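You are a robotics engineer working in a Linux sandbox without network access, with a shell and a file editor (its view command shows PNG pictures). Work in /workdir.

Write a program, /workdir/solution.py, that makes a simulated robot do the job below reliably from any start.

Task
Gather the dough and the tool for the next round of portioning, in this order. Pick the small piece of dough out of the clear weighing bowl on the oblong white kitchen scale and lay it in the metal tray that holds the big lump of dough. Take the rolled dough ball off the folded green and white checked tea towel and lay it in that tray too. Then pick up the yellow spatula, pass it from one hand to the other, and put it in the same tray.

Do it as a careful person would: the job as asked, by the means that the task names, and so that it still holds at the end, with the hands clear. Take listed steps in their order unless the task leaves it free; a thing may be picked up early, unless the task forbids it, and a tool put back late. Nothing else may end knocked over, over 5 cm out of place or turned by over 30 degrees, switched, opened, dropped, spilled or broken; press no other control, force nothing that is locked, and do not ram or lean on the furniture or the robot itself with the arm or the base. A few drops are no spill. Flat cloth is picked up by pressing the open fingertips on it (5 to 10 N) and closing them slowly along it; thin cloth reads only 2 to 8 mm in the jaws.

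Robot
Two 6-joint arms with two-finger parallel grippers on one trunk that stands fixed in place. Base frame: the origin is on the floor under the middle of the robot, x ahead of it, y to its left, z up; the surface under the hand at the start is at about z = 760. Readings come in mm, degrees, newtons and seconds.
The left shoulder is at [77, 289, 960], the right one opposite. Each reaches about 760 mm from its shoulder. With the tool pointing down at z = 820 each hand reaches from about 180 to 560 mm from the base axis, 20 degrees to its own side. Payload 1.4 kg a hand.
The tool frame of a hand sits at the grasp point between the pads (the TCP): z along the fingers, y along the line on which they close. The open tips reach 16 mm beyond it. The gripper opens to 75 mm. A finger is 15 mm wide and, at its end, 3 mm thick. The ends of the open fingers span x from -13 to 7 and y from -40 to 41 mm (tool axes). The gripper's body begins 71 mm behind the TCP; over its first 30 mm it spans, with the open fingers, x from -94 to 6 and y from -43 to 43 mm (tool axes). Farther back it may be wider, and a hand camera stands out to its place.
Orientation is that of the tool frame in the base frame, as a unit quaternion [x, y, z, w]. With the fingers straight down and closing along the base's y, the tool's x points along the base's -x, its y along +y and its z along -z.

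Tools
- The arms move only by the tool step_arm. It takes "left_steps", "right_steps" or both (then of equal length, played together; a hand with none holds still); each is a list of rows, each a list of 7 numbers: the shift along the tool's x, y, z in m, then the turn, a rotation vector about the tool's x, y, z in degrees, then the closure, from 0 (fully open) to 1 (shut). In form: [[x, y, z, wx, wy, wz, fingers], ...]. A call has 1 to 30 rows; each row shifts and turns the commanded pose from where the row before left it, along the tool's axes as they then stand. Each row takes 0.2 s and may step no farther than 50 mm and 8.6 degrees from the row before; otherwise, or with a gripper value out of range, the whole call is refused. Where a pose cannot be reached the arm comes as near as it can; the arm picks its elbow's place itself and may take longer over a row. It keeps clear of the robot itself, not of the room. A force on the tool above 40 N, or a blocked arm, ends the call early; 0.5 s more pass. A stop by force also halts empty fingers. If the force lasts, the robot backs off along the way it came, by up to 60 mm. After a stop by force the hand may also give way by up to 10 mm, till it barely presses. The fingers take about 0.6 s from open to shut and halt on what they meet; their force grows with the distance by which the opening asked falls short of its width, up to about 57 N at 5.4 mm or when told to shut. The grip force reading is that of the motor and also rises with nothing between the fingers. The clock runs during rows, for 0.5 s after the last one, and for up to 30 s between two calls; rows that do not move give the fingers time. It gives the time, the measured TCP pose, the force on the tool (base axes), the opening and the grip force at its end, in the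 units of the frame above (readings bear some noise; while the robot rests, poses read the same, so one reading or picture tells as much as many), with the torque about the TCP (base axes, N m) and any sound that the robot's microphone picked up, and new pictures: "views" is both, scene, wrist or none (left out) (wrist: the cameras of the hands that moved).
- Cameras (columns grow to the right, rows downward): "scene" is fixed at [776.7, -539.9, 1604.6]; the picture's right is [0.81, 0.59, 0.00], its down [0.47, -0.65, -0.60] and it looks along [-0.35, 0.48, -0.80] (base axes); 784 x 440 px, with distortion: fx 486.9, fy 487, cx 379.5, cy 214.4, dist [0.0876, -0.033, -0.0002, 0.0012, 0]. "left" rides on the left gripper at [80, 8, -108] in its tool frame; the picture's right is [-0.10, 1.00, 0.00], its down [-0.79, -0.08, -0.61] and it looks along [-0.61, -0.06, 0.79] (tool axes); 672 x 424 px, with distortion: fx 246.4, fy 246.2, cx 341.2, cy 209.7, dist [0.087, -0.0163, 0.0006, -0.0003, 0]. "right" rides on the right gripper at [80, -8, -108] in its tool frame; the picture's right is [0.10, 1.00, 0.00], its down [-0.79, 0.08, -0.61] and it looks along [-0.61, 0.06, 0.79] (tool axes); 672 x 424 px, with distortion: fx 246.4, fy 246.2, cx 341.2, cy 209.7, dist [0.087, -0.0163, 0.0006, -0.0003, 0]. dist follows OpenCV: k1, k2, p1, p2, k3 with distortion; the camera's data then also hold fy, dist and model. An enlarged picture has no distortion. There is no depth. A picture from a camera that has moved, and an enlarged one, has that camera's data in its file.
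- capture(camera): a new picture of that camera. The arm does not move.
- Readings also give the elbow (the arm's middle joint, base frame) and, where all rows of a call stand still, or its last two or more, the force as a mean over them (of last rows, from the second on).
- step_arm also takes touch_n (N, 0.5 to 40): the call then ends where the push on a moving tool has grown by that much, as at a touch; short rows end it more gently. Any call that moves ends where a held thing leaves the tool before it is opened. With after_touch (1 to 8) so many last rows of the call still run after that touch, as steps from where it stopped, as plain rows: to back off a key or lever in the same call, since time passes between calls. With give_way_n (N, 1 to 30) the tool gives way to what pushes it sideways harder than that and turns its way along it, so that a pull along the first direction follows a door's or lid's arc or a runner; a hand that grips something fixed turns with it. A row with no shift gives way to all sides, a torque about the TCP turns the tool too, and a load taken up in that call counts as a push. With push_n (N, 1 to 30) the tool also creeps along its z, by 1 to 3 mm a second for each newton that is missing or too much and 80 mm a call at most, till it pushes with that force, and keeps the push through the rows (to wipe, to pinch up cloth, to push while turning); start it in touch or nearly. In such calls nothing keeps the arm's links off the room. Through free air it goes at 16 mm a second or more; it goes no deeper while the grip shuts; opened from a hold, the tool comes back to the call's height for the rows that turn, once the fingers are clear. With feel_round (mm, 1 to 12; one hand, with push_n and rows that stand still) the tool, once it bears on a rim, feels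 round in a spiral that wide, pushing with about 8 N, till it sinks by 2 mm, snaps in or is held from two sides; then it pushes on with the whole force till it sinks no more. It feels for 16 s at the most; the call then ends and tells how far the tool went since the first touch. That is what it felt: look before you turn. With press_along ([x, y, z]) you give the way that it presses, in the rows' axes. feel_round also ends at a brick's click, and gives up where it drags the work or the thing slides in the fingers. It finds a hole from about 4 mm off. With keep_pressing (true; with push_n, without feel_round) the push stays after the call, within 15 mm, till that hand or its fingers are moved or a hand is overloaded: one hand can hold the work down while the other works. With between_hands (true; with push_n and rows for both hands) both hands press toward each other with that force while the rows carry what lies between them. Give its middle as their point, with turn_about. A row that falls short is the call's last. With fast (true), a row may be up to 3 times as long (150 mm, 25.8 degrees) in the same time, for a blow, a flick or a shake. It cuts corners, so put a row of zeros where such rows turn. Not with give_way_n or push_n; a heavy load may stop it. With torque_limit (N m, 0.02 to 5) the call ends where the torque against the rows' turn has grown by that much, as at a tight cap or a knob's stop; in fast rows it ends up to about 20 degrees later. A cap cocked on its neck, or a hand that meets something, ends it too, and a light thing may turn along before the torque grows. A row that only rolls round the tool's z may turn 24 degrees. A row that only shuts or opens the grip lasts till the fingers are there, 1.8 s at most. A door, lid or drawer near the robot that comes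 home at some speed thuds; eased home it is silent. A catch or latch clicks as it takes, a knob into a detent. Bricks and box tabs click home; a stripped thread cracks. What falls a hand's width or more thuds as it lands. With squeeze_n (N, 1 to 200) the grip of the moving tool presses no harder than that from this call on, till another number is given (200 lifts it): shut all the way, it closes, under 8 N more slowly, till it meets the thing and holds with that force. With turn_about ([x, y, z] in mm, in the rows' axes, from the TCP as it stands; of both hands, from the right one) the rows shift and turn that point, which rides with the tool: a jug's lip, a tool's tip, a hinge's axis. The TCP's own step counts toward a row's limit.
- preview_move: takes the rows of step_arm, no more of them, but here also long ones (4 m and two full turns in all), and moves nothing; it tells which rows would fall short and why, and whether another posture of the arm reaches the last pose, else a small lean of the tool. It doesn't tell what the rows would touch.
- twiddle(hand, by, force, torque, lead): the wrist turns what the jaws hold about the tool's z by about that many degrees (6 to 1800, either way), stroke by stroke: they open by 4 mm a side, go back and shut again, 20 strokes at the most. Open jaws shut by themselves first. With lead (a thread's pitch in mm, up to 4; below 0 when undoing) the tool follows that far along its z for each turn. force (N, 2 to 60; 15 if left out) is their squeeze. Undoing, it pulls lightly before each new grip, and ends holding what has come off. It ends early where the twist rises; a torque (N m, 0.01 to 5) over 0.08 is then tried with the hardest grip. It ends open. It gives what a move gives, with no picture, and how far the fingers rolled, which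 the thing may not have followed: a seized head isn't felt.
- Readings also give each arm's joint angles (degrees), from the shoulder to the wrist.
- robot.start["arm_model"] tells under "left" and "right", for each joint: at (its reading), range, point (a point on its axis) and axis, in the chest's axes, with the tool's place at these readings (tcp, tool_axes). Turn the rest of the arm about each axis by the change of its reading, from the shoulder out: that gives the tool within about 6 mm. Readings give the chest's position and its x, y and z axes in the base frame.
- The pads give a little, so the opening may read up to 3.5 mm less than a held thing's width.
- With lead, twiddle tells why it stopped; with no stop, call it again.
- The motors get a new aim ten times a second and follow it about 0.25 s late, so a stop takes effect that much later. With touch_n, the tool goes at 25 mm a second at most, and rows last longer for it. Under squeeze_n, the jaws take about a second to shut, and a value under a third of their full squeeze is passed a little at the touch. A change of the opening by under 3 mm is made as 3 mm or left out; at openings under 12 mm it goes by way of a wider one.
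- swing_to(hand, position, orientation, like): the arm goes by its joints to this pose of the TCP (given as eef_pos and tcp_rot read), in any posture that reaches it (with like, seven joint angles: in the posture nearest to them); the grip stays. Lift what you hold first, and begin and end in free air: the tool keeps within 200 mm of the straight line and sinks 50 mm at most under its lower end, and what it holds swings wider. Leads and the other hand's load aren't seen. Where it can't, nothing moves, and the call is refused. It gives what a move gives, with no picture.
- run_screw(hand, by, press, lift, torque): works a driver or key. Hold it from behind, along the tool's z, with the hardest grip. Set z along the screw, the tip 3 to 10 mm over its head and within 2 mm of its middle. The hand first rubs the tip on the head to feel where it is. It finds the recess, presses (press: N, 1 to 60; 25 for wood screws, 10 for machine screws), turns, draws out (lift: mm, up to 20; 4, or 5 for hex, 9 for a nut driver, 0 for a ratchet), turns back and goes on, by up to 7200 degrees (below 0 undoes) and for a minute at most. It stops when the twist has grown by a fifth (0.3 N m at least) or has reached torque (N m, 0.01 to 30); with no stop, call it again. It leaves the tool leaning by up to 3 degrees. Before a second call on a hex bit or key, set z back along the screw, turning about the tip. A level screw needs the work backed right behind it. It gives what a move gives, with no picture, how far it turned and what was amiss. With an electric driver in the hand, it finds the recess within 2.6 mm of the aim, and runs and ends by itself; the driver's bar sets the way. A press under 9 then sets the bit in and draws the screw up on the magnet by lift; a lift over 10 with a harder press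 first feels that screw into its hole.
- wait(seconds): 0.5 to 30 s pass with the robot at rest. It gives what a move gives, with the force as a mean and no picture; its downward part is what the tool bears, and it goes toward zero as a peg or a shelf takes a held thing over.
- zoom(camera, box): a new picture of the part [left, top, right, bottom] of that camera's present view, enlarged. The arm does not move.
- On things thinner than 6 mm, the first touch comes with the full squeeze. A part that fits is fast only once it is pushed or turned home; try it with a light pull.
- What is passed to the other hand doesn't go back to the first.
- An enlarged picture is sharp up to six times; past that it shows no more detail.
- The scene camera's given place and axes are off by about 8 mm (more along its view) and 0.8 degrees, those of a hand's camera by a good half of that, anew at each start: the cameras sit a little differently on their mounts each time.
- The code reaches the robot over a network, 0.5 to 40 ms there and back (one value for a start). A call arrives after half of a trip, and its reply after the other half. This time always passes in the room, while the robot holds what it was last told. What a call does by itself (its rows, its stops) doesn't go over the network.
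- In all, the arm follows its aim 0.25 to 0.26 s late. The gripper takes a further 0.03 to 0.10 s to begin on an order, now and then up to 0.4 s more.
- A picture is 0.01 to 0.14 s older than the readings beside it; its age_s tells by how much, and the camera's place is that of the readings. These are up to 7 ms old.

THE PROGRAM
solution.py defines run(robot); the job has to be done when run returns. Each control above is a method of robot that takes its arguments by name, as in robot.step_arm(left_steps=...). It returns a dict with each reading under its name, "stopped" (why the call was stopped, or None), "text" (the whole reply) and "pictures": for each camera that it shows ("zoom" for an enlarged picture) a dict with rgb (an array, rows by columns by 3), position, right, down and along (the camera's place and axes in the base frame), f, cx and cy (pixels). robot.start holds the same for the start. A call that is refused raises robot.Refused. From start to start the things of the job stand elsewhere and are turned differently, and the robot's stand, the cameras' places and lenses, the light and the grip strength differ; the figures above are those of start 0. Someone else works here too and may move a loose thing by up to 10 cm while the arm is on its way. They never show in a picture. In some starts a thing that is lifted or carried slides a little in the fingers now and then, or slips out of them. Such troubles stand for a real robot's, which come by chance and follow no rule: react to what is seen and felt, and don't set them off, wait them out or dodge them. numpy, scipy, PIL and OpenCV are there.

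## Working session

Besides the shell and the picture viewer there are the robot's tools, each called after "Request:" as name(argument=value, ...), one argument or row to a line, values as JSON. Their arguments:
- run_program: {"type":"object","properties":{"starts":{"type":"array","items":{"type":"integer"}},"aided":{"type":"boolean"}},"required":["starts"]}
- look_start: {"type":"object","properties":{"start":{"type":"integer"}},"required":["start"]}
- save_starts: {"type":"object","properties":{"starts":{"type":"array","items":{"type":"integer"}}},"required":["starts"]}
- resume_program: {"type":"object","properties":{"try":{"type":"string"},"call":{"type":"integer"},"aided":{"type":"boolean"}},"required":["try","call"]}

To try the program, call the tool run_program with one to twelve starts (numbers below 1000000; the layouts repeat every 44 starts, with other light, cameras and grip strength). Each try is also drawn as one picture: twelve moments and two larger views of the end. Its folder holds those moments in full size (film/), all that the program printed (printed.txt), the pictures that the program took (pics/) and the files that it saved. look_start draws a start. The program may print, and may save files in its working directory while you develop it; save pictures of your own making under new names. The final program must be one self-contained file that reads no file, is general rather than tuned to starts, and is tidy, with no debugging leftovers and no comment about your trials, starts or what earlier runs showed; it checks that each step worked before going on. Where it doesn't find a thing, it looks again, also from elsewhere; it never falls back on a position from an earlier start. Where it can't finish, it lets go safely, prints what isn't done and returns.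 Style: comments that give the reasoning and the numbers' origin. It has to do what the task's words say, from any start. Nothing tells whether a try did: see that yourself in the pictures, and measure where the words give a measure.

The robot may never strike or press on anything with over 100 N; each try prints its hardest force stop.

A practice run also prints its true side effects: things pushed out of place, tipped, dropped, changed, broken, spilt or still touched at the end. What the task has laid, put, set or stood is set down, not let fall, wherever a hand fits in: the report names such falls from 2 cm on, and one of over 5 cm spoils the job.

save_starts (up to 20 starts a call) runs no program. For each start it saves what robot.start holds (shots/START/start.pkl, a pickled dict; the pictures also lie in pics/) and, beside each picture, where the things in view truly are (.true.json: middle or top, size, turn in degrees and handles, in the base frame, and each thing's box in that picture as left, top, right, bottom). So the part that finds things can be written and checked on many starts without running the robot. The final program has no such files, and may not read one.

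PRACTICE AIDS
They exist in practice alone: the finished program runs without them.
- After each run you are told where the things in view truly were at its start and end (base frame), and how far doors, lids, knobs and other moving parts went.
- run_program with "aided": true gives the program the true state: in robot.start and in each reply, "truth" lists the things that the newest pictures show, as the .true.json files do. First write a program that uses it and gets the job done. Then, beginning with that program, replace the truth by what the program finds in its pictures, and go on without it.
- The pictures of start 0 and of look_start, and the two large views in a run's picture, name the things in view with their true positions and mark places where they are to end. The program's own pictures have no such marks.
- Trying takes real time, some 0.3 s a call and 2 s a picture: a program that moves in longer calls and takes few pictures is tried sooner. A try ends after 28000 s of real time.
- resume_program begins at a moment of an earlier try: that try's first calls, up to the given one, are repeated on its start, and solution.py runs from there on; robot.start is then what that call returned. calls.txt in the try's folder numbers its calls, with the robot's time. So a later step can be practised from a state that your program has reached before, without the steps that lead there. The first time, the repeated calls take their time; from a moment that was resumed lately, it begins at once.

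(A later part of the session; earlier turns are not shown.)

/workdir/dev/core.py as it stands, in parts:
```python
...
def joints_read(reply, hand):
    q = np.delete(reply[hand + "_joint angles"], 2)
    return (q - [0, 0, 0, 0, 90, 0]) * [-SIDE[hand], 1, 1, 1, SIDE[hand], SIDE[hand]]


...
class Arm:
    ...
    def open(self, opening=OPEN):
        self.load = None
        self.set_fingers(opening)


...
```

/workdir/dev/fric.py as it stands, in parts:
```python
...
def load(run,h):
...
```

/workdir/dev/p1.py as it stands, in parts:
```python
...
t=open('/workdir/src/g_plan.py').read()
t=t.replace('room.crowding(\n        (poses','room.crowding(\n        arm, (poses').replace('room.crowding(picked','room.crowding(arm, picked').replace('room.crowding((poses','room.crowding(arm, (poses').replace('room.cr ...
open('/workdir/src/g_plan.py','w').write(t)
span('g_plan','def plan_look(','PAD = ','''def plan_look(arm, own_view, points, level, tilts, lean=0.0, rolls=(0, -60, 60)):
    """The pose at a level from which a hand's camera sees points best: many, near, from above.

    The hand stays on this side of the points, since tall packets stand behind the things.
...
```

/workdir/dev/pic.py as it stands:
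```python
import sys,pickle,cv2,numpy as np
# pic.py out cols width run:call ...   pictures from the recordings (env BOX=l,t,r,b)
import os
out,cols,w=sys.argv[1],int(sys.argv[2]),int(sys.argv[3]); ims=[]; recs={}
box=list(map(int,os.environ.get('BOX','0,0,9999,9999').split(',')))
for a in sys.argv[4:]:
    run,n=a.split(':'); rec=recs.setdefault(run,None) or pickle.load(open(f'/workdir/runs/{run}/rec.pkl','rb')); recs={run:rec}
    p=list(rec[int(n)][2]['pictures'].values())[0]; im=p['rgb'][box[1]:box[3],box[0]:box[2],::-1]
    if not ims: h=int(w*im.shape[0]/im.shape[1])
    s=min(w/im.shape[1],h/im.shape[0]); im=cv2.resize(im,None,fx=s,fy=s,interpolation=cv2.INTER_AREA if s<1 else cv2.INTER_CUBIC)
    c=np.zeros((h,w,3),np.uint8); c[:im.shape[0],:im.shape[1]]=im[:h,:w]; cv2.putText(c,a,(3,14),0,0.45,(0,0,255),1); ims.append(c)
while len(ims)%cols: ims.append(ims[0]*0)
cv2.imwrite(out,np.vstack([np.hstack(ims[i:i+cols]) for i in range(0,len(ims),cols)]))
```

```bash
cd /workdir; cat > /tmp/t2.py <<'EOF'
import pickle,sys; sys.path.insert(0,'/workdir/dev')
from core import *
np.set_printoptions(precision=1,suppress=True,linewidth=190)
rec=pickle.load(open('/workdir/runs/055_start288/rec.pkl','rb'))
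for n in range(56,68):
    name,k,r=rec[n]
    if 'right_eef_pos' not in r: continue
    print(n,name,r['time'],np.array(r['right_eef_pos']),joints_read(r,'right'),np.array(r['right_force']))
    if n in (59,60,64):
        rows=np.array(k['right_steps']); print((rows*[1000,1000,1000,1,1,1,1])[:11]); 
print(rec[60][2]['text'])
EOF
python /tmp/t2.py; grep -n "plan_dough_grip" runs/055_start288/log.txt | head -8 | cut -c1-170
```

```text
56 step_arm 110.6 [ 639.2 -339.1  877.6] [-7.4 57.3 46.3 47.6 22.1 39.8] [ 7.4 -1.8 -1. ]
57 wait 111.6 [ 639.2 -339.1  877.7] [-7.4 57.3 46.4 47.6 22.1 39.8] [ 7.7 -1.4 -0.2]
59 step_arm 114.4 [ 640.6 -340.1  932.1] [-7.6 60.2 28.4 61.9 22.2 39.8] [-13.8   2.4  -3.3]
[[-2.2 -1.1 -1.9  0.2 -0.1 -0.1  0.8]
 [-1.1  0.  -1.8 -0.1  0.1  0.   0.8]
 [ 5.4  1.8  4.9 -0.9  1.   0.5  0.8]
 [-4.2 -0.2 -6.4 -0.1  0.1  0.1  0.8]
 [-5.9 -0.5 -8.6 -0.   0.   0.   0.8]
 [-5.3 -0.5 -7.7 -0.   0.   0.   0.8]
 [-3.8 -0.3 -5.5 -0.   0.   0.   0.8]
 [-1.8 -0.1 -2.7 -0.   0.   0.   0.8]
 [-0.3 -0.  -0.5 -0.   0.   0.   0.8]
 [ 0.   0.   0.   0.   0.   0.   0.8]]
60 step_arm 115.3 [ 618.1 -336.   890.2] [-7.4 62.9 30.7 65.2 21.8 39.6] [-14.2   1.8  -7.8]
[[ -4.5  -0.2  -3.1   0.7  -0.2   0.1   0.8]
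 [ -0.3   1.8   0.2  -0.1   0.2   0.5   0.8]
 [ -0.6   4.4   0.5  -0.2   0.6   1.2   0.8]
 [ -0.9   7.6   0.9  -0.2   1.    2.1   0.8]
 [ -0.3  11.3   1.1  -0.3   1.5   3.    0.8]
 [ -8.3  14.7 -12.4   0.6   0.5   3.3   0.8]
 [  2.6  17.2   1.4  -0.    2.4   4.6   0.8]
 [  4.5  18.5   1.4   0.3   2.7   5.    0.8]
 [  6.5  18.7   1.3   0.7   2.8   5.3   0.8]
 [  8.3  17.8   1.1   1.1   2.7   5.3   0.8]
 [  9.5  16.    0.8   1.5   2.5   5.1   0.8]]
61 wait 116.3 [ 618.  -336.2  888. ] [-7.4 62.8 31.2 64.8 21.8 39.6] [-20.2   2.4 -10.3]
63 step_arm 118.7 [ 631.5 -337.7  974.4] [-7.5 55.3 28.9 64.  22.3 39.9] [0.2 0.8 1.2]
64 step_arm 121.2 [ 609.3 -304.1  962.3] [-4.2 55.6 29.  68.3 18.5 23.5] [-2.6  1.3 -1.4]
[[-25.5  -6.8 -23.    3.2  -3.7  -2.    0.8]
 [ -1.4   1.   -0.1   0.1   0.    0.1   0.8]
 [ -0.1   1.6   0.5  -0.1   0.2   0.7   0.8]
 [ -0.1   2.9   0.8  -0.1   0.4   1.3   0.8]
 [ -0.1   4.4   1.2  -0.2   0.7   1.9   0.8]
 [  0.7   6.4   1.5  -0.2   0.9   2.6   0.8]
 [  1.6   8.3   1.8  -0.2   1.2   3.3   0.8]
 [  2.5   9.6   2.3  -0.1   1.4   4.    0.8]
 [  3.5  10.6   2.7   0.    1.7   4.6   0.8]
 [  4.6  11.3   2.9   0.2   1.9   5.1   0.8]
 [  5.7  11.5   3.1   0.5   2.    5.5   0.8]]
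65 wait 122.2 [ 611.6 -304.6  961.3] [-4.2 56.1 28.3 68.2 18.5 23.5] [13.2 -1.2  3.4]
67 step_arm 127.7 [ 531.4 -181.1  843.1] [  9.5  51.6  61.4  58.9   1.2 -54.7] [4.8 0.3 0.7]
time: 115.3
left_eef_pos: [229.2, 457.1, 1019.0]
left_tcp_rot: [-0.387, 0.922, -0.02, 0.016]
left_force: [-0.1, 0.0, 0.8]
left_ft_torque: [0.0, 0.0, 0.01]
left_gripper_width: 74.9
left_grasp_force: 0.2
left_joint angles: [-45.0, 0.4, 0.0, 95.3, 83.6, 87.1, 0.5]
left_elbow: [74.9, 314.8, 1224.1]
right_eef_pos: [618.1, -336.0, 890.2]
right_tcp_rot: [-0.301, 0.918, 0.098, 0.24]
right_force: [-14.2, 1.8, -7.8]
right_ft_torque: [-0.02, 0.12, -0.03]
right_gripper_width: 12.9
right_grasp_force: 0.1
right_joint angles: [-7.4, 62.9, 0.0, 30.7, 65.2, 68.2, -39.6]
right_elbow: [313.0, -333.0, 1080.1]
right joints allow a turn about the tool's z of: [10.0, -70.0]
chest position: [0.0, -0.0, 960.1]
chest axes: [[1.0, 0.0, 0.0], [0.0, 1.0, 0.0], [0.0, 0.0, 1.0]]
stops so far: 1, the hardest at 40 N
stopped in row 3 (right hand): the force on the tool passed its limit at 40 N (the readings are from after the stop); the commanded pose is now the measured one
55:[24] plan_dough_grip inf  radius 13.0 focus [0. 0. 0.] (0.1s)
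57:[24] plan_dough_grip 0.6 right [ 639.2 -334.2  822.3] tilt 24 q [-4. 61. 47. 42.  2.  0.] radius 13.0 focus [0. 0. 0.] crowd 0.0 open 40 (0.1s)
65:[27] plan_dough_grip 1.0 right [ 650.1 -337.3  822.1] tilt 30 q [-7. 64. 42. 45. 22. 40.] radius 12.1 focus [-11.6 -10.9   0. ] crowd 0.0 open 38 (0.1s)
66:[27] plan_dough_grip inf  radius 12.1 focus [-11.6 -10.9   0. ] (0.1s)
68:[27] plan_dough_grip 1.0 right [ 650.1 -337.3  822.1] tilt 30 q [-7. 64. 42. 45. 22. 40.] radius 12.1 focus [-11.6 -10.9   0. ] crowd 0.0 open 38 (0.1s)
175:[95] plan_dough_grip 2.4 left [ 374.9 -222.7  795.8] tilt 36 q [-57.  66.  49.  31.  -4.  -1.] radius 13.0 focus [0. 0. 0.] crowd 0.0 open 40 (0.1s)
177:[95] plan_dough_grip 0.1 right [ 377.5 -227.1  795. ] tilt 0 q [ 13.  29. 113.  33.   2.  -0.] radius 13.0 focus [0. 0. 0.] crowd 0.0 open 40 (0.1s)
185:[98] plan_dough_grip 2.7 left [ 375.4 -223.2  796.2] tilt 36 q [-59.  68.  44.  35.   9.  17.] radius 13.9 focus [-5.2 -0.4  0. ] crowd 0.0 open 43 (0.1s)
```

```bash
cd /workdir; python dev/pic.py dev/m2.png 2 600 055_start288:37 055_start288:58 055_start288:62 055_start288:66; python - <<'EOF'
import pickle,sys; sys.path.insert(0,'/workdir/dev')
from core import *
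np.set_printoptions(precision=1,suppress=True,linewidth=190)
rec=pickle.load(open('/workdir/runs/055_start288/rec.pkl','rb'))
rows=np.array(rec[63][1]['right_steps']); print((rows*[1000,1000,1000,1,1,1,1]))
for n in (37,58,62,66,68): print(n,[(t['name'],t['centre'],t.get('yaw')) for t in rec[n][2]['truth'] if 'weigh' in t['name']])
EOF
```

```text
[[ -3.1   0.4  -6.1   0.3  -0.5  -0.2   0.8]
 [ -0.4   0.4  -3.1  -0.   -0.2   0.    0.8]
 [ -4.    0.3  -7.1   0.4  -0.5  -0.3   0.8]
 [ -9.3  -1.7 -11.8   1.   -1.3  -0.7   0.8]
 [ -4.2   0.1  -7.1   0.4  -0.5  -0.3   0.8]
 [ -2.3   0.   -3.8   0.2  -0.3  -0.1   0.8]
 [ -0.5   0.   -0.7   0.   -0.1  -0.    0.8]
 [  0.    0.    0.    0.    0.    0.    0.8]]
37 [('weighing bowl', [622.0, -378.0, 833.0], -144.0)]
58 [('weighing bowl', [626.0, -380.0, 833.0], -146.0)]
62 [('weighing bowl', [626.0, -380.0, 833.0], -146.0)]
66 [('weighing bowl', [626.0, -380.0, 833.0], -146.0)]
68 [('weighing bowl', [626.0, -380.0, 833.0], -146.0)]
```

View /workdir/dev/m2.png

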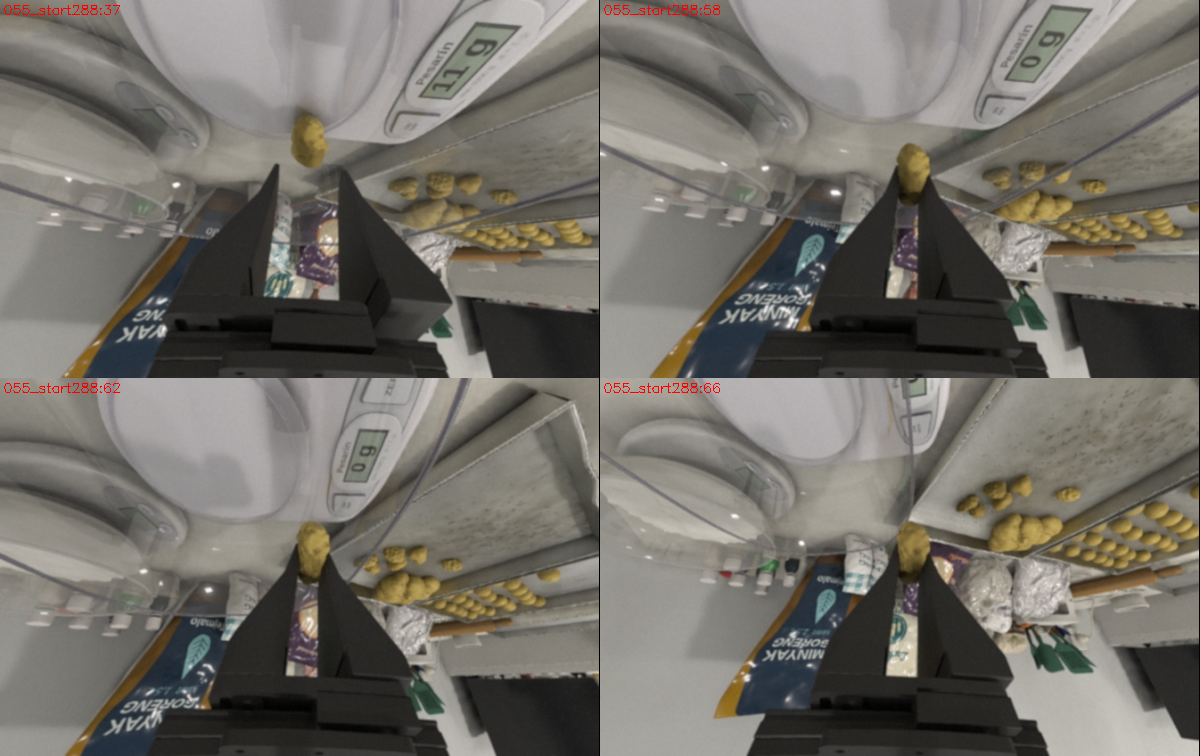

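```bash
cd /workdir; wc -l src/*.py; cat src/f_move.py
```

```text
   181 src/a_base.py
   150 src/b_view.py
   230 src/c_calib.py
   180 src/d_find.py
   128 src/e_eyes.py
   352 src/f_move.py
   289 src/g_plan.py
   195 src/h_bench.py
   596 src/i_job.py
  2301 total

# ---------------------------------------------------------------- moving

def dead_band(q):
    """By how many degrees friction keeps each joint behind its aim: up to 10 mm at the tips.

    Fitted to moves in free air, less 15 %, so that a joint rather stops short than overshoots.
    """
    return 0.85 * ([0.18, 0.17, 0.5, 0.2, 0.3, 0.27]
                   + abs(gravity_torques(q)) * [0, 0.07, 0.01, 0.13, 0, 0])


def between(hand, start, end, t):
    """The joints at the shares t of the way between two postures.

    The TCP goes round the arm's base, out and up at even rates, so it never sags on the way.
    """
    ends = forward_kinematics(hand, np.array([start, end]))[0] - arm_base(hand)
    polar = np.column_stack([atan2(ends[:, 1], ends[:, 0]), np.hypot(*ends.T[:2]), ends[:, 2]])
    azimuth, out, up = (polar[0] + np.outer(t, polar[1] - polar[0])).T
    places = arm_base(hand) + np.column_stack([out * cos(azimuth), out * sin(azimuth), up])
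    rots = forward_kinematics(hand, start + np.outer(t, end - start))[1]
    q = inverse_kinematics(hand, (places, rots))
    # Out of reach the elbow stays bent; its neighbours make up for that, or the tips would dip.
    q += np.outer((LOWEST[2] - 3 - q[:, 2]).clip(0), [0, -0.49, 1, -0.51, 0, 0])
    return q.clip(np.minimum(LOWEST - 3, start), np.maximum(HIGHEST + 3, start))


def steps_along(hand, path):
    """The shifts (m) and turns of step_arm's rows that lead the tool along a path of joints."""
    places, rots = forward_kinematics(hand, path)
    shifts, turns = chained(undone((places[:-1], rots[:-1])), (places[1:], rots[1:]))
    return np.hstack([shifts / 1000, Rotation.from_matrix(turns).as_rotvec(degrees=True)])


def rows_needed(steps, shift, angle):
    """How many rows of at most a shift and an angle each step takes."""
    return (np.linalg.norm(steps.reshape(-1, 2, 3), axis=2) / [shift / 1000, angle]).max(1)


class Arm:
    """One arm, moved by true poses."""

    def __init__(self, robot, calibration, hand):
        self.robot, self.calibration, self.hand = robot, calibration, hand
        self.joints, self.opening = joints_read(robot.start, hand), OPEN
        self.aim, self.closure = self.joints, 0.0      # what was last commanded
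        self.lead = np.zeros(6)        # where each joint's aim is meant to be in its dead band
        self.borne = 0.0               # the upward force on the tool
        self.load = None               # points of what it holds, in the tool frame
        self.stuck_in = []             # poses from which it couldn't go on

    @property
    def pose(self):
        return self.calibration.true_pose(self.hand, self.joints)

    def stuck(self, how):
        self.stuck_in.append(self.pose)
        return Trouble(f"the {self.hand} arm {how}")

    def spare(self, pose):
        return spare_travel(self.calibration.joints_for(self.hand, pose))

    def shifted(self, pose, shift=0.0):
        """The pose shifted, and tilted away from the arm's base as far as the reach requires."""
        x, y, _ = pose[0] - arm_base(self.hand)
        rots = turn(unit(np.array([y, -x, 0])), np.arange(0.0, 30)) @ pose[1]
        spare = self.spare((pose[0] + shift, rots))
        return pose[0] + shift, rots[np.minimum(spare, 0).argmax()]

    def above(self, pose, height):
        """A pose to come down from. Far out it lies a little inward, so that on the way down all
        joints keep turning one way, whatever small corrections are made."""
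        stretch = np.interp(self.calibration.joints_for(self.hand, pose)[2], [50, 80], [0.3, 0])
        return self.shifted(pose, height * (Z - stretch * unit((pose[0] - arm_base(self.hand))
                                                               * [1, 1, 0])))

    def play(self, aims, **options):
        """Command joints one after another, and rest a row, so that the arm has settled.

        Returns False if the call ended early without a mishap, as when a row fell short.
        """
        path = [self.aim]
        for aim in (*aims, aims[-1]):  # a row may take 50 mm and 8.6 degrees
            parts = int(rows_needed(steps_along(self.hand, np.array([path[-1], aim])), 45, 8)[0])
            path += list(np.linspace(path[-1], aim, parts + 2)[1:])
        rows = [[*step, self.closure] for step in steps_along(self.hand, np.array(path)).tolist()]
        for first in range(0, len(rows), 30):
            reply = self.robot.step_arm(**{self.hand + "_steps": rows[first:first + 30]}, **options)
            self.aim = self.joints = joints_read(reply, self.hand)
            self.opening = reply[self.hand + "_gripper_width"]
            self.borne = reply[self.hand + "_force"][2]
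            # Dough that yields to closing fingers is reported as lost; the camera will tell.
            stop = reply["stopped"]
            if stop and not ("squeeze_n" in options and "left the tool" in stop):
                raise self.stuck(f"was {stop}")
            if stop or any("out of reach" in key for key in reply):
                return False
        self.aim = self.trued(aims[-1])
        return True

    def trued(self, aim):
        """The aim, corrected by where the joints have come to rest.

        Rows are relative, so the aim is only known to 1 mm and 0.1 degrees. At full stretch that
        is several degrees of the elbow, much more than the dead band leaves open.
        """
        steps = slopes(lambda q: steps_along(self.hand, np.array([aim, q]))[0], aim)
        doubt = np.linalg.inv(steps) * ([0.001] * 3 + [0.1] * 3)
        cov, band = doubt @ doubt.T, dead_band(aim)
        surprise = self.joints + self.lead * band - aim
        return aim + cov @ np.linalg.solve(cov + np.diag((0.7 * band) ** 2), surprise)

    def aims_to(self, end, pace):
        """Aims that bring the joints to end with the least jerk, since the soft arm rings.

        A joint that turns round only moves once its aim has crossed the dead band, so the aim
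        jumps across. It never lies beyond the band, so what the tips meet is pressed lightly.
        """
        way = steps_along(self.hand, between(self.hand, self.joints, end, np.linspace(0, 1, 20)))
        t = np.linspace(0, 1, int(1.9 * rows_needed(way, pace, 2 + pace / 6).sum()) + 4)
        path = between(self.hand, self.joints, end, t ** 3 * (10 - 15 * t + 6 * t * t))
        leads = [(self.aim - self.joints) / dead_band(self.joints)]
        for change, band in zip(np.diff(path, axis=0), dead_band(path[1:])):
            leads.append((leads[-1].clip(-1, 1) + 20 * change / band).clip(-1, 1))
        self.lead = leads[-1]
        return (path + leads * dead_band(path))[1:]

    def go(self, pose, pace=40.0):
        """Ease to a pose at up to pace mm a row."""
        end = between(self.hand, self.joints, self.calibration.joints_for(self.hand, pose), [1])[0]
        near = np.linalg.norm(self.calibration.true_pose(self.hand, end)[0] - pose[0]) < 8
        if not (near and any(self.play(self.aims_to(end, pace)) for _ in range(3))
                or self.miss(pose) < 8):
            raise self.stuck(f"can't reach {pose[0].round()}")

    def rest(self):
        """Let the hand come to rest: stretched out, it still nods by 6 degrees as a move ends."""
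        self.joints = joints_read(self.robot.wait(seconds=0.5), self.hand)

    def miss(self, pose):
        return np.linalg.norm(self.pose[0] - pose[0])

    def settle(self, pose, within=2.0):
        """Creep to a pose. Friction lets the arm stop some mm off, so try up to three times."""
        for _ in range(3):
            self.go(pose, pace=8)
            if self.miss(pose) < within:
                break
        if self.miss(pose) > 10:
            raise self.stuck(f"is held up {self.miss(pose):.0f} mm short")

    def free_tips(self):
        """After a descent, rise until the tips bear on nothing, where they would drag.

        In free air, friction reads as up to 4 N after a descent, and about 1 N after a rise.
        """
        for friction in (4.5, 2.0, 2.0, 2.0):
            if self.borne < friction:
                break
            self.go(self.shifted(self.pose, 2.5 * Z), pace=8)

    def set_fingers(self, opening, **options):
        """Open or close to a width, and return the width at which the fingers stop."""
        self.closure = float(1 - min(opening, OPEN) / OPEN)
        self.play([self.aim] * 3, **options)
        return self.opening

    def presses(self):
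        """Whether the fingers press on anything at all.

        The grip force reads 0.08 N (rms) while they are slack, and about 0.3 N on dough.
        """
        forces = (self.robot.wait(seconds=0.5)[self.hand + "_grasp_force"] for _ in range(8))
        return any(total > 8 * 0.16 ** 2 for total in itertools.accumulate(f * f for f in forces))

    def open(self, opening=OPEN):
        self.load = None
        self.set_fingers(opening)


# ---------------------------------------------------------------- keeping clear

HAND = np.vstack(hand_parts(0.0))
SPREAD = np.zeros_like(HAND)           # how each point moves for a mm of opening
SPREAD[:2 * len(finger(0, 1)), 1] = np.repeat([0.5, -0.5], len(finger(0, 1)))
# The room that each point needs: the tips come close to the surface, while 2 degrees of doubt
# and the rims' own few mm make it a centimetre for the body.
NEEDS = np.interp(np.linalg.norm(HAND - TIP * Z, axis=1), [8, 30, 70], [1.0, 4.0, 10.0])


class Tray:
    """A tray's lie, and where there is dough in it (on a grid that moves with the tray)."""
    CELLS = np.column_stack(combinations(*[np.arange(-128.0, 129, 2)] * 2, [0.0]))

    def __init__(self, lie, views):
        self.lie, self.filled = lie, np.zeros(len(self.CELLS), bool)
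        self.take_stock(views)

    def cells(self):
        return placed(level_pose(self.lie, TRAY_FLOOR + DOUGH_MIDDLE), self.CELLS)

    def take_stock(self, views):
        """Dough hides the floor behind it, so it counts where most views agree on it."""
        shown = np.array([view.shows(self.cells()) for view in views])
        dough = np.array([view.sample(view.dough, self.cells()) for view in views]) * shown
        self.filled = np.where(shown.any(0), dough.sum(0) > 0.6 * shown.sum(0), self.filled)

    def stocked(self, point):
        """Whether there was dough at a point when stock was last taken."""
        return (np.linalg.norm((self.cells()[self.filled] - point)[:, :2], axis=1) < 6).any()

    def holds(self, points):
        return TRAY.share(*own_plane(self.lie, points)) < 0.97


class Room:
    """A map of how high things stand. The hands come from above, so nothing else is needed."""
    CORNER, CELL, SHAPE = np.array([-100.0, -900.0]), 2.0, (560, 900)
    REACHES = (0, 2, 4, 6, 10, 14, 18)         # the distances at which gap() feels sideways

    def __init__(self):
        self.trays, self.checks = [], np.zeros((0, 3))
        self.bowl = self.scale = None  # the bowl's lie, now and in its place on the scale
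        self.redraw()

    def index(self, points):
        x, y = np.moveaxis(np.rint((points[..., :2] - self.CORNER) / self.CELL).astype(int), -1, 0)
        return x.clip(0, self.SHAPE[0] - 1) * self.SHAPE[1] + y.clip(0, self.SHAPE[1] - 1)

    def widened(self, heights, reach):
        disc = cv2.getStructuringElement(cv2.MORPH_ELLIPSE, (2 * int(reach / self.CELL) + 1,) * 2)
        return cv2.dilate(heights.reshape(self.SHAPE), disc).ravel()

    def redraw(self):
        grid = self.CORNER + self.CELL * np.column_stack(combinations(*map(np.arange, self.SHAPE)))
        heights = np.full(len(grid), TABLE, np.float32)

        def stand(where, level):
            np.maximum(heights, np.where(where, level, 0), out=heights)

        def near(points, reach):
            marked = np.zeros(len(grid), np.uint8)
            marked[self.index(points)] = 1
            return self.widened(marked, reach) > 0

        stand(off_beam(np.pad(grid, ((0, 0), (0, 1)))) < 4, BEAM_TOP)
        stand(near(self.checks, 30), TOWEL)
        for tray in self.trays:
            share = TRAY.share(*own_plane(tray.lie, grid))
            stand(share < 1.04, np.where(share < 0.89, TRAY_FLOOR, TRAY.level))
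            stand(near(tray.cells()[tray.filled], 4), TRAY_FLOOR + 40)
        if self.bowl is not None:
            # The bowl's floor is flat to 0.62 of the rim and curves up from there. The scale
            # lies crosswise under it, and its keys stand out on one side or the other.
            share = BOWL.share(*own_plane(self.bowl, grid))
            stand(share < 1.02, BOWL_FLOOR + np.interp(share, [0.62, 0.72, 0.8, 1], [0, 4, 15, 63]))
            x, y = own_plane(self.scale, grid)
            stand((abs(x) < 82) & (abs(y) < 140), SCALE)
        self.heights = [self.widened(heights, reach) for reach in self.REACHES]
        self.spaces = self.CELL * ndimage.distance_transform_edt(
            heights.reshape(self.SHAPE) <= TRAY_FLOOR).ravel()

    def restock(self, tray, filled):
        tray.filled = filled
        self.redraw()

    def level(self, points):
        return self.heights[0][self.index(points)]

    def space(self, points):
        """How far the bare table or tray floor extends round points."""
        return self.spaces[self.index(points)]

    def gap(self, points):
        """The points' distance from the things; below 0, how deep they are in them."""
        index, z = self.index(points), points[..., 2].astype(np.float32)
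        gap = z - self.heights[0][index]
        for reach, heights in zip(self.REACHES[1:], self.heights[1:]):
            gap = np.minimum(gap, np.hypot(np.float32(reach), (z - heights[index]).clip(0)))
        return gap

    def crowding(self, arm, poses, opening):
        """By how much an arm's hand at each pose lacks the room that it needs.

        The robot refuses to bring a hand within 8 mm of the beam or about 60 of a shoulder's axis,
        and goes by the readings.
        """
        points = HAND + np.multiply.outer(opening, SPREAD)
        lack = NEEDS - self.gap(placed(poses, points))
        if poses[0][..., 0].min() < BEAM_FRONT + 200:
            read = placed(forward_kinematics(arm.hand, arm.calibration.joints_for(arm.hand, poses)),
                          points)
            off_shoulder = np.linalg.norm((abs(read) - arm_base("left"))[..., :2], axis=-1)
            lack = np.max([lack, 11 - off_beam(read), 70 - off_shoulder], 0)
        return lack.max(-1).clip(0)


def cheapest(costs, surcharge):
    """The index and value of the least cost + surcharge(indices); the latter is slow and >= 0."""
    order = np.argsort(costs)[:np.isfinite(costs).sum()]
    best = (None, np.inf)
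    for first in range(0, len(order), 200):
        batch = order[first:first + 200]
        if costs[batch[0]] >= best[1]:
            break
        totals = costs[batch] + surcharge(batch)
        if totals.min() < best[1]:
            best = (batch[totals.argmin()], totals.min())
    return best


def picked(poses, index):
    return poses[0][index], poses[1][index]


def strain(arm, poses, least=0.0):
    """A cost for poses: none in mid range, some near a joint's limit, endless beyond.

    Those within 20 degrees of one in which the arm has got stuck cost more, so a retry differs.
    """
    spare = arm.spare(poses)
    stuck = sum((np.linalg.norm(poses[0] - place, axis=-1) < 130)
                & ((poses[1] * rot).sum((-1, -2)) > 1 + 2 * cos(20)) for place, rot in arm.stuck_in)
    return np.where(spare < least, np.inf, (1 - spare / 15).clip(0) * 1.5 + 4 * stuck)


def steepness(axes):
    """By how many degrees axes are off the level."""
    return np.degrees(np.arcsin(abs(axes[..., 2]).clip(0, 1)))


def travel(arm, room, goal):
    """Go to a pose: up as far as needed, across, and down. A load is carried low and slowly."""
    points = np.vstack([HAND + arm.opening * SPREAD] + [arm.load] * (arm.load is not None))
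    start, ways = arm.pose, []
    for level in np.arange(min(start[0][2], goal[0][2]), TABLE + 290, 15):
        ends = [arm.shifted(pose, max(level - pose[0][2], 0) * Z) for pose in (start, goal)]
        joints = between(arm.hand, *(arm.calibration.joints_for(arm.hand, end) for end in ends),
                         np.linspace(0, 1, 40))
        gap = room.gap(placed(arm.calibration.true_pose(arm.hand, joints), points)).min()
        ways.append((gap, ends))
        if gap >= 18:
            break
    up, over = max(ways, key=lambda way: way[0], default=(0, (start, goal)))[1]
    pace = 45 if arm.load is None else 30
    if up[0][2] > start[0][2] + 1:
        arm.go(up, pace / 2)
    arm.go(over, pace)
    if over[0][2] > goal[0][2] + 1:
        arm.go(goal, pace / 2)
```

```bash
cd /workdir; cat src/a_base.py
```

```text
"""Gather the dough and the spatula in the work tray.

Lengths are in mm and angles in degrees, in the base frame unless said otherwise. A pose is a
pair (position, rotation matrix); where noted, both may be stacks of many poses.
"""
import itertools

import cv2
import numpy as np
from scipy import ndimage
from scipy.linalg import block_diag
from scipy.optimize import least_squares
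from scipy.spatial import cKDTree
from scipy.spatial.transform import Rotation

TABLE = 760.0
TRAY_FLOOR, TOWEL, SCALE, BOWL_FLOOR = TABLE + 2, TABLE + 14, TABLE + 31, TABLE + 42
DOUGH_MIDDLE = 11.5                    # a ball's or a piece's middle above what it lies on
SIDE = {"left": 1.0, "right": -1.0}
OTHER = {"left": "right", "right": "left"}
X, Y, Z = np.eye(3)
DOWN = np.diag([-1.0, 1.0, -1.0])


class Trouble(Exception):
    """A step did not work out; the message says how."""


# ---------------------------------------------------------------- geometry

def turn(axis, degrees):
    """Rotation matrix about an axis; a stack of them for an array of angles."""
    return Rotation.from_rotvec(np.multiply.outer(degrees, axis), degrees=True).as_matrix()


def inverse(rot):
    return np.swapaxes(rot, -1, -2)


def rotated(rot, vector):
    return np.einsum("...ij,...j->...i", rot, vector)


def placed(pose, points):
    """Points given in the frame of a pose (or of each of a stack), in the base frame."""
    return pose[0][..., None, :] + points @ inverse(pose[1])


def chained(a, b):
    """The pose b, given in the frame of a, in the base frame."""
    return a[0] + rotated(a[1], b[0]), a[1] @ b[1]


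def undone(pose):
    return -rotated(inverse(pose[1]), pose[0]), inverse(pose[1])


def unit(v):
    return v / np.linalg.norm(v, axis=-1, keepdims=True)


def combinations(*values):
    """One flat array for each argument, together running through all combinations."""
    return [a.ravel() for a in np.meshgrid(*values, indexing="ij")]


def sin(degrees):
    return np.sin(np.radians(degrees))


def cos(degrees):
    return np.cos(np.radians(degrees))


def atan2(y, x):
    return np.degrees(np.arctan2(y, x))


CIRCLE = turn(Z, np.arange(0.0, 360, 10)) @ X


# ---------------------------------------------------------------- the arm's kinematics
# The lengths and ranges are those of robot.start["arm_model"]. The six joints are counted
# alike for both arms: azimuth, shoulder, elbow, and the wrist's pitch, yaw and roll.

UPPER_ARM, FOREARM, WRIST_LINK = 264.0, 252.24, 74.0
STRAIGHT = 13.76                       # the elbow's reading with the arm stretched out
TCP_FROM_WRIST = np.array([44.0, 0.0, 166.3])
# Some degrees inside the ranges. The elbow stays 13 degrees bent, which costs 3 mm of reach:
# any straighter, and the few mm by which the command leads the tool are out of reach.
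LOWEST = np.array([-140.0, -80.0, STRAIGHT + 13, -84.0, -82.0, -113.0])
HIGHEST = np.array([140.0, 110.0, 165.0, 84.0, 82.0, 113.0])


def arm_base(hand):
    return np.array([60.0, 300.0 * SIDE[hand], 960.0])


def joints_read(reply, hand):
    q = np.delete(reply[hand + "_joint angles"], 2)
    return (q - [0, 0, 0, 0, 90, 0]) * [-SIDE[hand], 1, 1, 1, SIDE[hand], SIDE[hand]]


def forward_kinematics(hand, q):
    azimuth, shoulder, elbow, bend, yaw, roll = np.moveaxis(q, -1, 0)
    forearm, pitch = shoulder + elbow - STRAIGHT, shoulder + elbow + bend - 180
    out = 20 + UPPER_ARM * sin(shoulder) + FOREARM * sin(forearm) - WRIST_LINK * sin(pitch)
    up = UPPER_ARM * cos(shoulder) + FOREARM * cos(forearm) - WRIST_LINK * cos(pitch)
    wrist = arm_base(hand) + np.stack([out * cos(azimuth), out * sin(azimuth), up], -1)
    rot = turn(Z, azimuth) @ turn(Y, pitch) @ turn(X, yaw) @ turn(Z, roll) @ DOWN
    return wrist + rot @ TCP_FROM_WRIST, rot


def inverse_kinematics(hand, pose):
    """Elbow-up joints for a pose or a stack; beyond reach the elbow comes out straight."""
    x, y, z = np.moveaxis(pose[0] - pose[1] @ TCP_FROM_WRIST - arm_base(hand), -1, 0)
    azimuth = atan2(y, x)
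    rot = turn(Z, -azimuth) @ pose[1] @ DOWN
    pitch = atan2(rot[..., 0, 2], rot[..., 2, 2])
    yaw = atan2(-rot[..., 1, 2], np.hypot(rot[..., 1, 0], rot[..., 1, 1]))
    roll = atan2(rot[..., 1, 0], rot[..., 1, 1])
    out, up = np.hypot(x, y) - 20 + WRIST_LINK * sin(pitch), z + WRIST_LINK * cos(pitch)
    cosine = (out ** 2 + up ** 2 - UPPER_ARM ** 2 - FOREARM ** 2) / (2 * UPPER_ARM * FOREARM)
    knee = np.degrees(np.arccos(np.clip(cosine, -1, 1)))
    shoulder = atan2(out, up) - atan2(FOREARM * sin(knee), UPPER_ARM + FOREARM * cos(knee))
    elbow = knee + STRAIGHT
    return np.stack([azimuth, shoulder, elbow, pitch - shoulder - elbow + 180, yaw, roll], -1)


def spare_travel(q):
    """How far the joint nearest to its limit still is from it; below 0 is out of range."""
    return np.minimum(q - LOWEST, HIGHEST - q).min(-1)


def gravity_torques(q):
    """N m on shoulder, elbow and wrist pitch, for links of 1.3 and 0.9 kg and a 1.5 kg hand."""
    wrist = -1.55 * sin(q[..., 1] + q[..., 2] + q[..., 3] - 180)
    elbow = wrist + 4.85 * sin(q[..., 1] + q[..., 2] - STRAIGHT)
    none = 0 * wrist
    return np.stack([none, elbow + 7.9 * sin(q[..., 1]), elbow, wrist, none, none], -1)


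def pointing(hand, place, tilt=0.0, lean=0.0, roll=0.0):
    """Fingers down at a place, then tilted away from the arm's base, leant aside and rolled."""
    x, y, _ = np.moveaxis(place - arm_base(hand), -1, 0)
    return turn(Z, atan2(y, x)) @ turn(Y, -tilt) @ turn(X, lean) @ turn(Z, roll) @ DOWN


# ---------------------------------------------------------------- the hand's shape
# In the tool frame, from the description of the gripper and from pictures of it.

OPEN = 75.0
TIP = 16.0


def block(x, y, z, step=9):
    """Points at most a step apart on the faces of a box, given by its three spans."""
    axes = [np.linspace(a, b, int(np.ceil((b - a) / step)) + 1) for a, b in (x, y, z)]
    points = np.column_stack(combinations(*axes))
    return points[(points[:, :, None] == np.array([x, y, z])).any((1, 2))]


def finger(opening, sign):
    """A finger is a wedge: its edge on the camera's side is straight, the other slants."""
    slices = []
    for z in (TIP, 12, *range(7, -69, -6)):
        back = np.interp(z, [-52, -37, TIP], [-92, -50, -4])
        thickness = np.interp(z, [-55, -10, TIP], [25, 7, 2.6])
        slices.append(block((back, 6.5), (opening / 2, opening / 2 + thickness), (z, z)))
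    return np.vstack(slices) * [1, sign, 1]


PALM = block((-94, 6), (-43, 43), (-88, -64))
MOTOR = block((-73, -15), (-29, 29), (-180, -88))
STALK = block((-15, 80), (-13, 13), (-124, -114))
CAMERA = [87, 0, -117.5] + block((-11, 11), (-20, 20), (-9, 9)) @ turn(Y, 37.5)


def hand_parts(opening):
    return [finger(opening, 1), finger(opening, -1), PALM, MOTOR, STALK, CAMERA]
```

```bash
cd /workdir; sed -n 1,330p src/i_job.py
```

```text
# ---------------------------------------------------------------- the steps of the job

ATTEMPTS = 8
FINGER_STEP = 3.6                      # safely more than the fingers' least move of 3 mm


class Thing:
    """Something to be laid in the work tray. Subclasses say how it is seen, gripped and laid."""

    def __init__(self, bench, name):
        self.bench, self.room, self.name = bench, bench.room, name
        self.arm = None                # the arm that last gripped it
        self.lost = False              # whether it has to be looked for

    @property
    def held(self):
        return self.arm is not None and self.arm.load is not None

    @property
    def done(self):
        return self.arm is not None and not self.held and not self.lost and self.in_tray()

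    def deliver(self):
        """Do the step, and after a mishap take it up again from wherever the thing now is."""
        for attempt in range(ATTEMPTS):
            try:
                if attempt:
                    self.bench.withdraw()
                if self.held:
                    self.check_grip()
                else:
                    self.pick_up()
                self.lay_down()
                if self.done:
                    return
                print(f"{self.name}: it doesn't lie in the tray")
            except Trouble as trouble:
                print(f"{self.name}: {trouble}")
        if self.held:
            self.put_aside()
        if not self.done:              # it may have slipped into a part of the tray out of reach
            raise Trouble(f"{self.name} didn't get into the tray in {ATTEMPTS} attempts")

    def check_grip(self):
        if not self.follow_grip():
            self.note_release()
            self.arm.load, self.lost = None, True
            raise Trouble(f"it isn't in the {self.arm.hand} hand any more")

    def find(self):
        """Look where it was, and then from elsewhere."""
        self.lost = True
        for view in self.bench.look_round(self.place):
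            if self.spot(view, anywhere=True):
                self.lost = False
                return
        raise Trouble("it is nowhere to be seen")

    def veil(self):
        """Points round it, if it has to be seen through the bowl."""
        return None

    def approach(self, arm, aim, opening):
        """Come to 28 mm over the pose aim(), the nearest from which the fingers hide nothing.

        Each look on the way down makes the aim better, and the bowl's rim spoils some.
        """
        first = self.place
        self.bench.move(arm, arm.above(aim(), 110))
        arm.open(opening)
        for height in (65, 28, 28):
            self.spot(self.bench.eyes.take(arm.hand, veil=self.veil()))
            if np.linalg.norm(self.place - first) > 20:
                raise Trouble("it has been moved")
            if arm.miss(arm.above(aim(), height)) > 6:
                arm.go(arm.above(aim(), height), pace=12)

    def place_in(self, tray):
        """The hand's pose for laying it down in a tray."""
        cost, pose = self.plan_place(tray)
        if cost > 25:
            raise Trouble("there is no free place for it within reach")
        return pose

    def put_in_tray(self):
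        """Carry it over the tray, see that the tray is still there, and lay it down."""
        bench, arm = self.bench, self.arm
        for _ in range(3):
            bench.move(arm, arm.above(self.place_in(bench.tray), 40))
            if not bench.tray_has_moved([bench.eyes.look("scene")]):
                break
        self.check_grip()
        self.set_down(self.place_in(bench.tray))

    def put_aside(self):
        """On giving up: lay it on a tray's worth of bare table in front of the robot."""
        pose = self.place_in(Tray(np.array([300.0, 150 * SIDE[self.arm.hand], 0]), []))
        self.bench.move(self.arm, self.arm.above(pose, 40))
        self.set_down(pose)

    def set_down(self, pose):
        """Lower it, open just enough, and draw the fingers out along themselves, then up."""
        arm = self.arm
        arm.settle(pose, within=3)
        self.note_release()
        arm.open(self.RELEASE)
        arm.go(backed(arm.pose, 25), pace=10)
        arm.go(arm.shifted(arm.pose, 45 * Z), pace=20)
        arm.open()


class Bowl:
    """The weighing bowl. It is slid nearer if the piece is out of reach, and back afterwards."""

    def __init__(self, bench, lie):
        self.bench, self.room = bench, bench.room
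        self.touched = False           # till then, wherever it stands is its place
        self.note(lie)

    @property
    def arm(self):
        return self.bench.arms["left" if self.room.scale[1] > 0 else "right"]

    def note(self, lie):
        self.room.bowl = lie
        self.room.scale = self.room.scale if self.touched else lie
        self.room.redraw()

    def holds(self, point):
        return point[2] > SCALE + 5 and BOWL.share(*own_plane(self.room.bowl, point)) < 0.9

    def is_at(self, lie, shift=12, angle=15):
        off = self.room.bowl - lie
        return np.hypot(*off[:2]) < shift and abs(off[2]) < angle

    def inspect(self):
        """Find its rim again; if need be with a hand, high up, where errors distort it least."""
        bench, guess = self.bench, self.room.bowl
        lie, score = BOWL.follow([bench.overview()], guess, 100)
        if score < 0.35:
            view = bench.look_at(self.arm, np.r_[guess[:2], BOWL.level], 110, 290)
            lie, score = BOWL.follow([view], guess, 100)
        if score > 0.35:
            self.note(lie)

    def watch(self):
        """The hand's pose in the frame of the bowl, which the pinch has turned a little."""
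        lie, score = BOWL.follow([self.bench.eyes.look("scene")], self.room.bowl, 30)
        if score > 0.3 and self.is_at(lie, 35, 20):
            self.note(lie)
        return chained(undone(level_pose(self.room.bowl, 0)), self.arm.pose)

    def stroke(self, goal):
        """Pinch the wall and slide it toward a lie. 25 N are plenty for its 2 N of friction."""
        arm = self.arm
        grip, rise, way = plan_stroke(arm, self.room, goal)
        pose = chained(level_pose(self.room.bowl, 0), grip)
        self.bench.move(arm, chained(pose, rise))
        arm.open(RIM_OPENING)
        try:
            arm.settle(pose, within=4)
            if arm.set_fingers(0, squeeze_n=25) < 1.5:         # the wall reads 3 mm or more
                return
            for lies in (way, way[-1:]):
                grip = self.watch()
                for lie in lies:
                    pose = chained(level_pose(lie, 0), grip)
                    if arm.spare(pose) < -3:
                        return
                    arm.go(pose, pace=10)
                    self.room.bowl = lie
        finally:
            arm.open(RIM_OPENING)
            arm.go(arm.shifted(chained(arm.pose, rise)), pace=15)
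            self.room.redraw()

    def slide(self, goal):
        self.touched = True
        for _ in range(5):
            self.stroke(goal)
            self.inspect()
            if self.is_at(goal):
                return
        raise Trouble("the bowl doesn't follow the hand")

    def put_back(self):
        if self.touched:
            self.inspect()
            if not self.is_at(self.room.scale, 20, 18):
                self.slide(self.room.scale)


def hanging(opening, sign):
    """Where in the tool frame dough hangs from a fingertip."""
    return np.array([1.0, sign * opening / 2, TIP + 10])


class Dough(Thing):
    """A piece or a ball of dough."""
    RELEASE = DOUGH_RELEASE

    def __init__(self, bench, name, place, bowl, spatula):
        super().__init__(bench, name)
        self.place, self.bowl, self.spatula, self.mark = place, bowl, spatula, None
        self.origin = place            # where it was last picked up
        self.radius, self.focus = 13.0, np.zeros(3)
        self.rivals = []               # other dough that it must not be mistaken for
        self.keep_free = spatula.bed()
        self.held_at, self.dented_to = None, OPEN      # where it sits in the tool, and how wide

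    @property
    def shape(self):
        return self.place, self.radius, self.focus

    def spot(self, view, anywhere=False):
        """Take in its blob and return it, if it shows near where it was or the way it has come."""
        way = np.linspace(self.place, self.origin, 20 if anywhere else 1)
        found = [(np.linalg.norm(middle - way, axis=1).min(), blob, middle)
                 for blob, middle in self.bench.loose_dough(view)
                 if all(blob.miss(rival.place) > 15 for rival in self.rivals)]
        distance, blob, middle = min(found, key=lambda f: f[0], default=(np.inf, None, None))
        if distance > (300 if anywhere else 130):
            return None
        if view.camera != "scene" and self.shows_whole(blob):
            self.pin(blob, middle[2])
        elif self.mark is None or blob.miss(self.place) > 20:          # good for a rough place
            self.place = middle
        return blob

    def pin(self, blob, level):
        """Place it as a landmark, so that its place and the hand's errors improve together."""
        calibration, view = self.bench.calibration, blob.view
        if self.mark is not None and blob not in view.paired.values():
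            calibration.sight(view, {self.mark: blob})
        if blob not in view.paired.values():
            self.unmark()
            calibration.sight(view, {calibration.add_mark(blob, level, 2.5): blob})
        self.mark = next(mark for mark, spot in view.paired.items() if spot is blob)
        self.place = calibration.marks[self.mark].copy()

    def caught_on(self, view):
        """The side (1 or -1, else 0) of the open fingertip at which a hand's view shows dough.

        From a parked hand, dough on the table looks a third as big as it would there.
        """
        for sign, blob in itertools.product((-1, 1), view.spots):
            tip = placed(self.bench.arms[view.camera].pose, hanging(OPEN, sign)[None])[0]
            size = blob.radius * np.linalg.norm(tip - view.pose[0])
            if blob.kind == "dough" and size > 8 and blob.miss(tip) < 22:
                return sign
        return 0

    def find(self):
        """Dough may catch on a fingertip and hang there. It is then carried on as it is."""
        self.bench.park(*self.bench.arms.values())
        for arm in self.bench.arms.values():
            if sign := self.caught_on(self.bench.eyes.take(arm.hand)):
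                arm.open(DOUGH_RELEASE)
                self.hold(arm, hanging(DOUGH_RELEASE, sign))
                return
        super().find()

    def hold(self, arm, point):
        self.arm, self.held_at, arm.load = arm, point, point + block(*[(-14, 14)] * 3)
        self.place, self.lost = placed(arm.pose, point[None])[0], False

    def veil(self):
        return self.place + block(*[(-23, 23)] * 3) if self.bowl.holds(self.place) else None

    def shows_whole(self, blob):
        """Whether nothing cuts a blob of it, as far as is known; a grip spoils its round shape."""
        away = self.place - blob.view.pose[0]
        across = np.linalg.norm(np.cross(self.focus, unit(away)))
        size = np.sqrt(self.radius * np.hypot(self.radius, across)) / np.linalg.norm(away)
        whole = blob.whole if self.arm is None else not blob.cut
        return whole and (self.mark is None or 0.86 < blob.radius / size < 1.16)

    def unmark(self):
        if self.mark is not None:
            self.bench.calibration.forget(self.mark)
        self.mark = None

    def best_plan(self):
        """The cost of the whole step with the better arm, that arm, its grip and its opening."""
        plans = []
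        for arm in self.bench.arms.values():
            cost, pose, opening = plan_dough_grip(arm, self.room, *self.shape)
            cost += plan_dough_place(arm, self.room, self.bench.tray, PAD, self.keep_free)[0]
            plans.append((cost, arm, pose, opening))
        return min(plans, key=lambda plan: plan[0])

    def inspect(self):
        """Look at it for its place and shape, from high enough to see over the bowl's rim."""
        arm, blobs = self.best_plan()[1], []
        self.unmark()
        for height in (250, 290, 200):
            view = self.bench.look_at(arm, self.place, 70, height, self.veil())
            blobs += filter(None, [self.spot(view)])
            if self.mark is not None:
                break
        if not blobs:
            self.lost = True
            raise Trouble("it doesn't show where it was")
        if self.mark is None:          # something always seems to cut it, so the biggest must do
            blobs.sort(key=lambda blob: blob.size(self.place[2]))
            self.pin(blobs[-1], self.place[2])
        self.radius, self.focus = blobs[-1].spheroid(self.place[2])

    def bring_near(self):
        """Slide the bowl, if that makes the grip clearly easier."""
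        arm, before = self.bowl.arm, self.room.bowl
        direct = plan_dough_grip(arm, self.room, *self.shape)[0]
        if direct > 4.5 and (plan := plan_bowl_turn(arm, self.room, *self.shape))[0] + 2 < direct:
            self.unmark()
            self.bowl.slide(plan[1])
            self.place = placed(motion_between(before, self.room.bowl), self.place[None])[0]
            self.inspect()

    def chord(self, direction):
        """Its thickness through the middle."""
        along = (direction @ self.focus) ** 2 / (self.radius ** 2 + self.focus @ self.focus)
        return 2 * self.radius / np.sqrt(1 - along)

    def pick_up(self):
        if self.lost:
            self.find()
        if self.held:
            return
```

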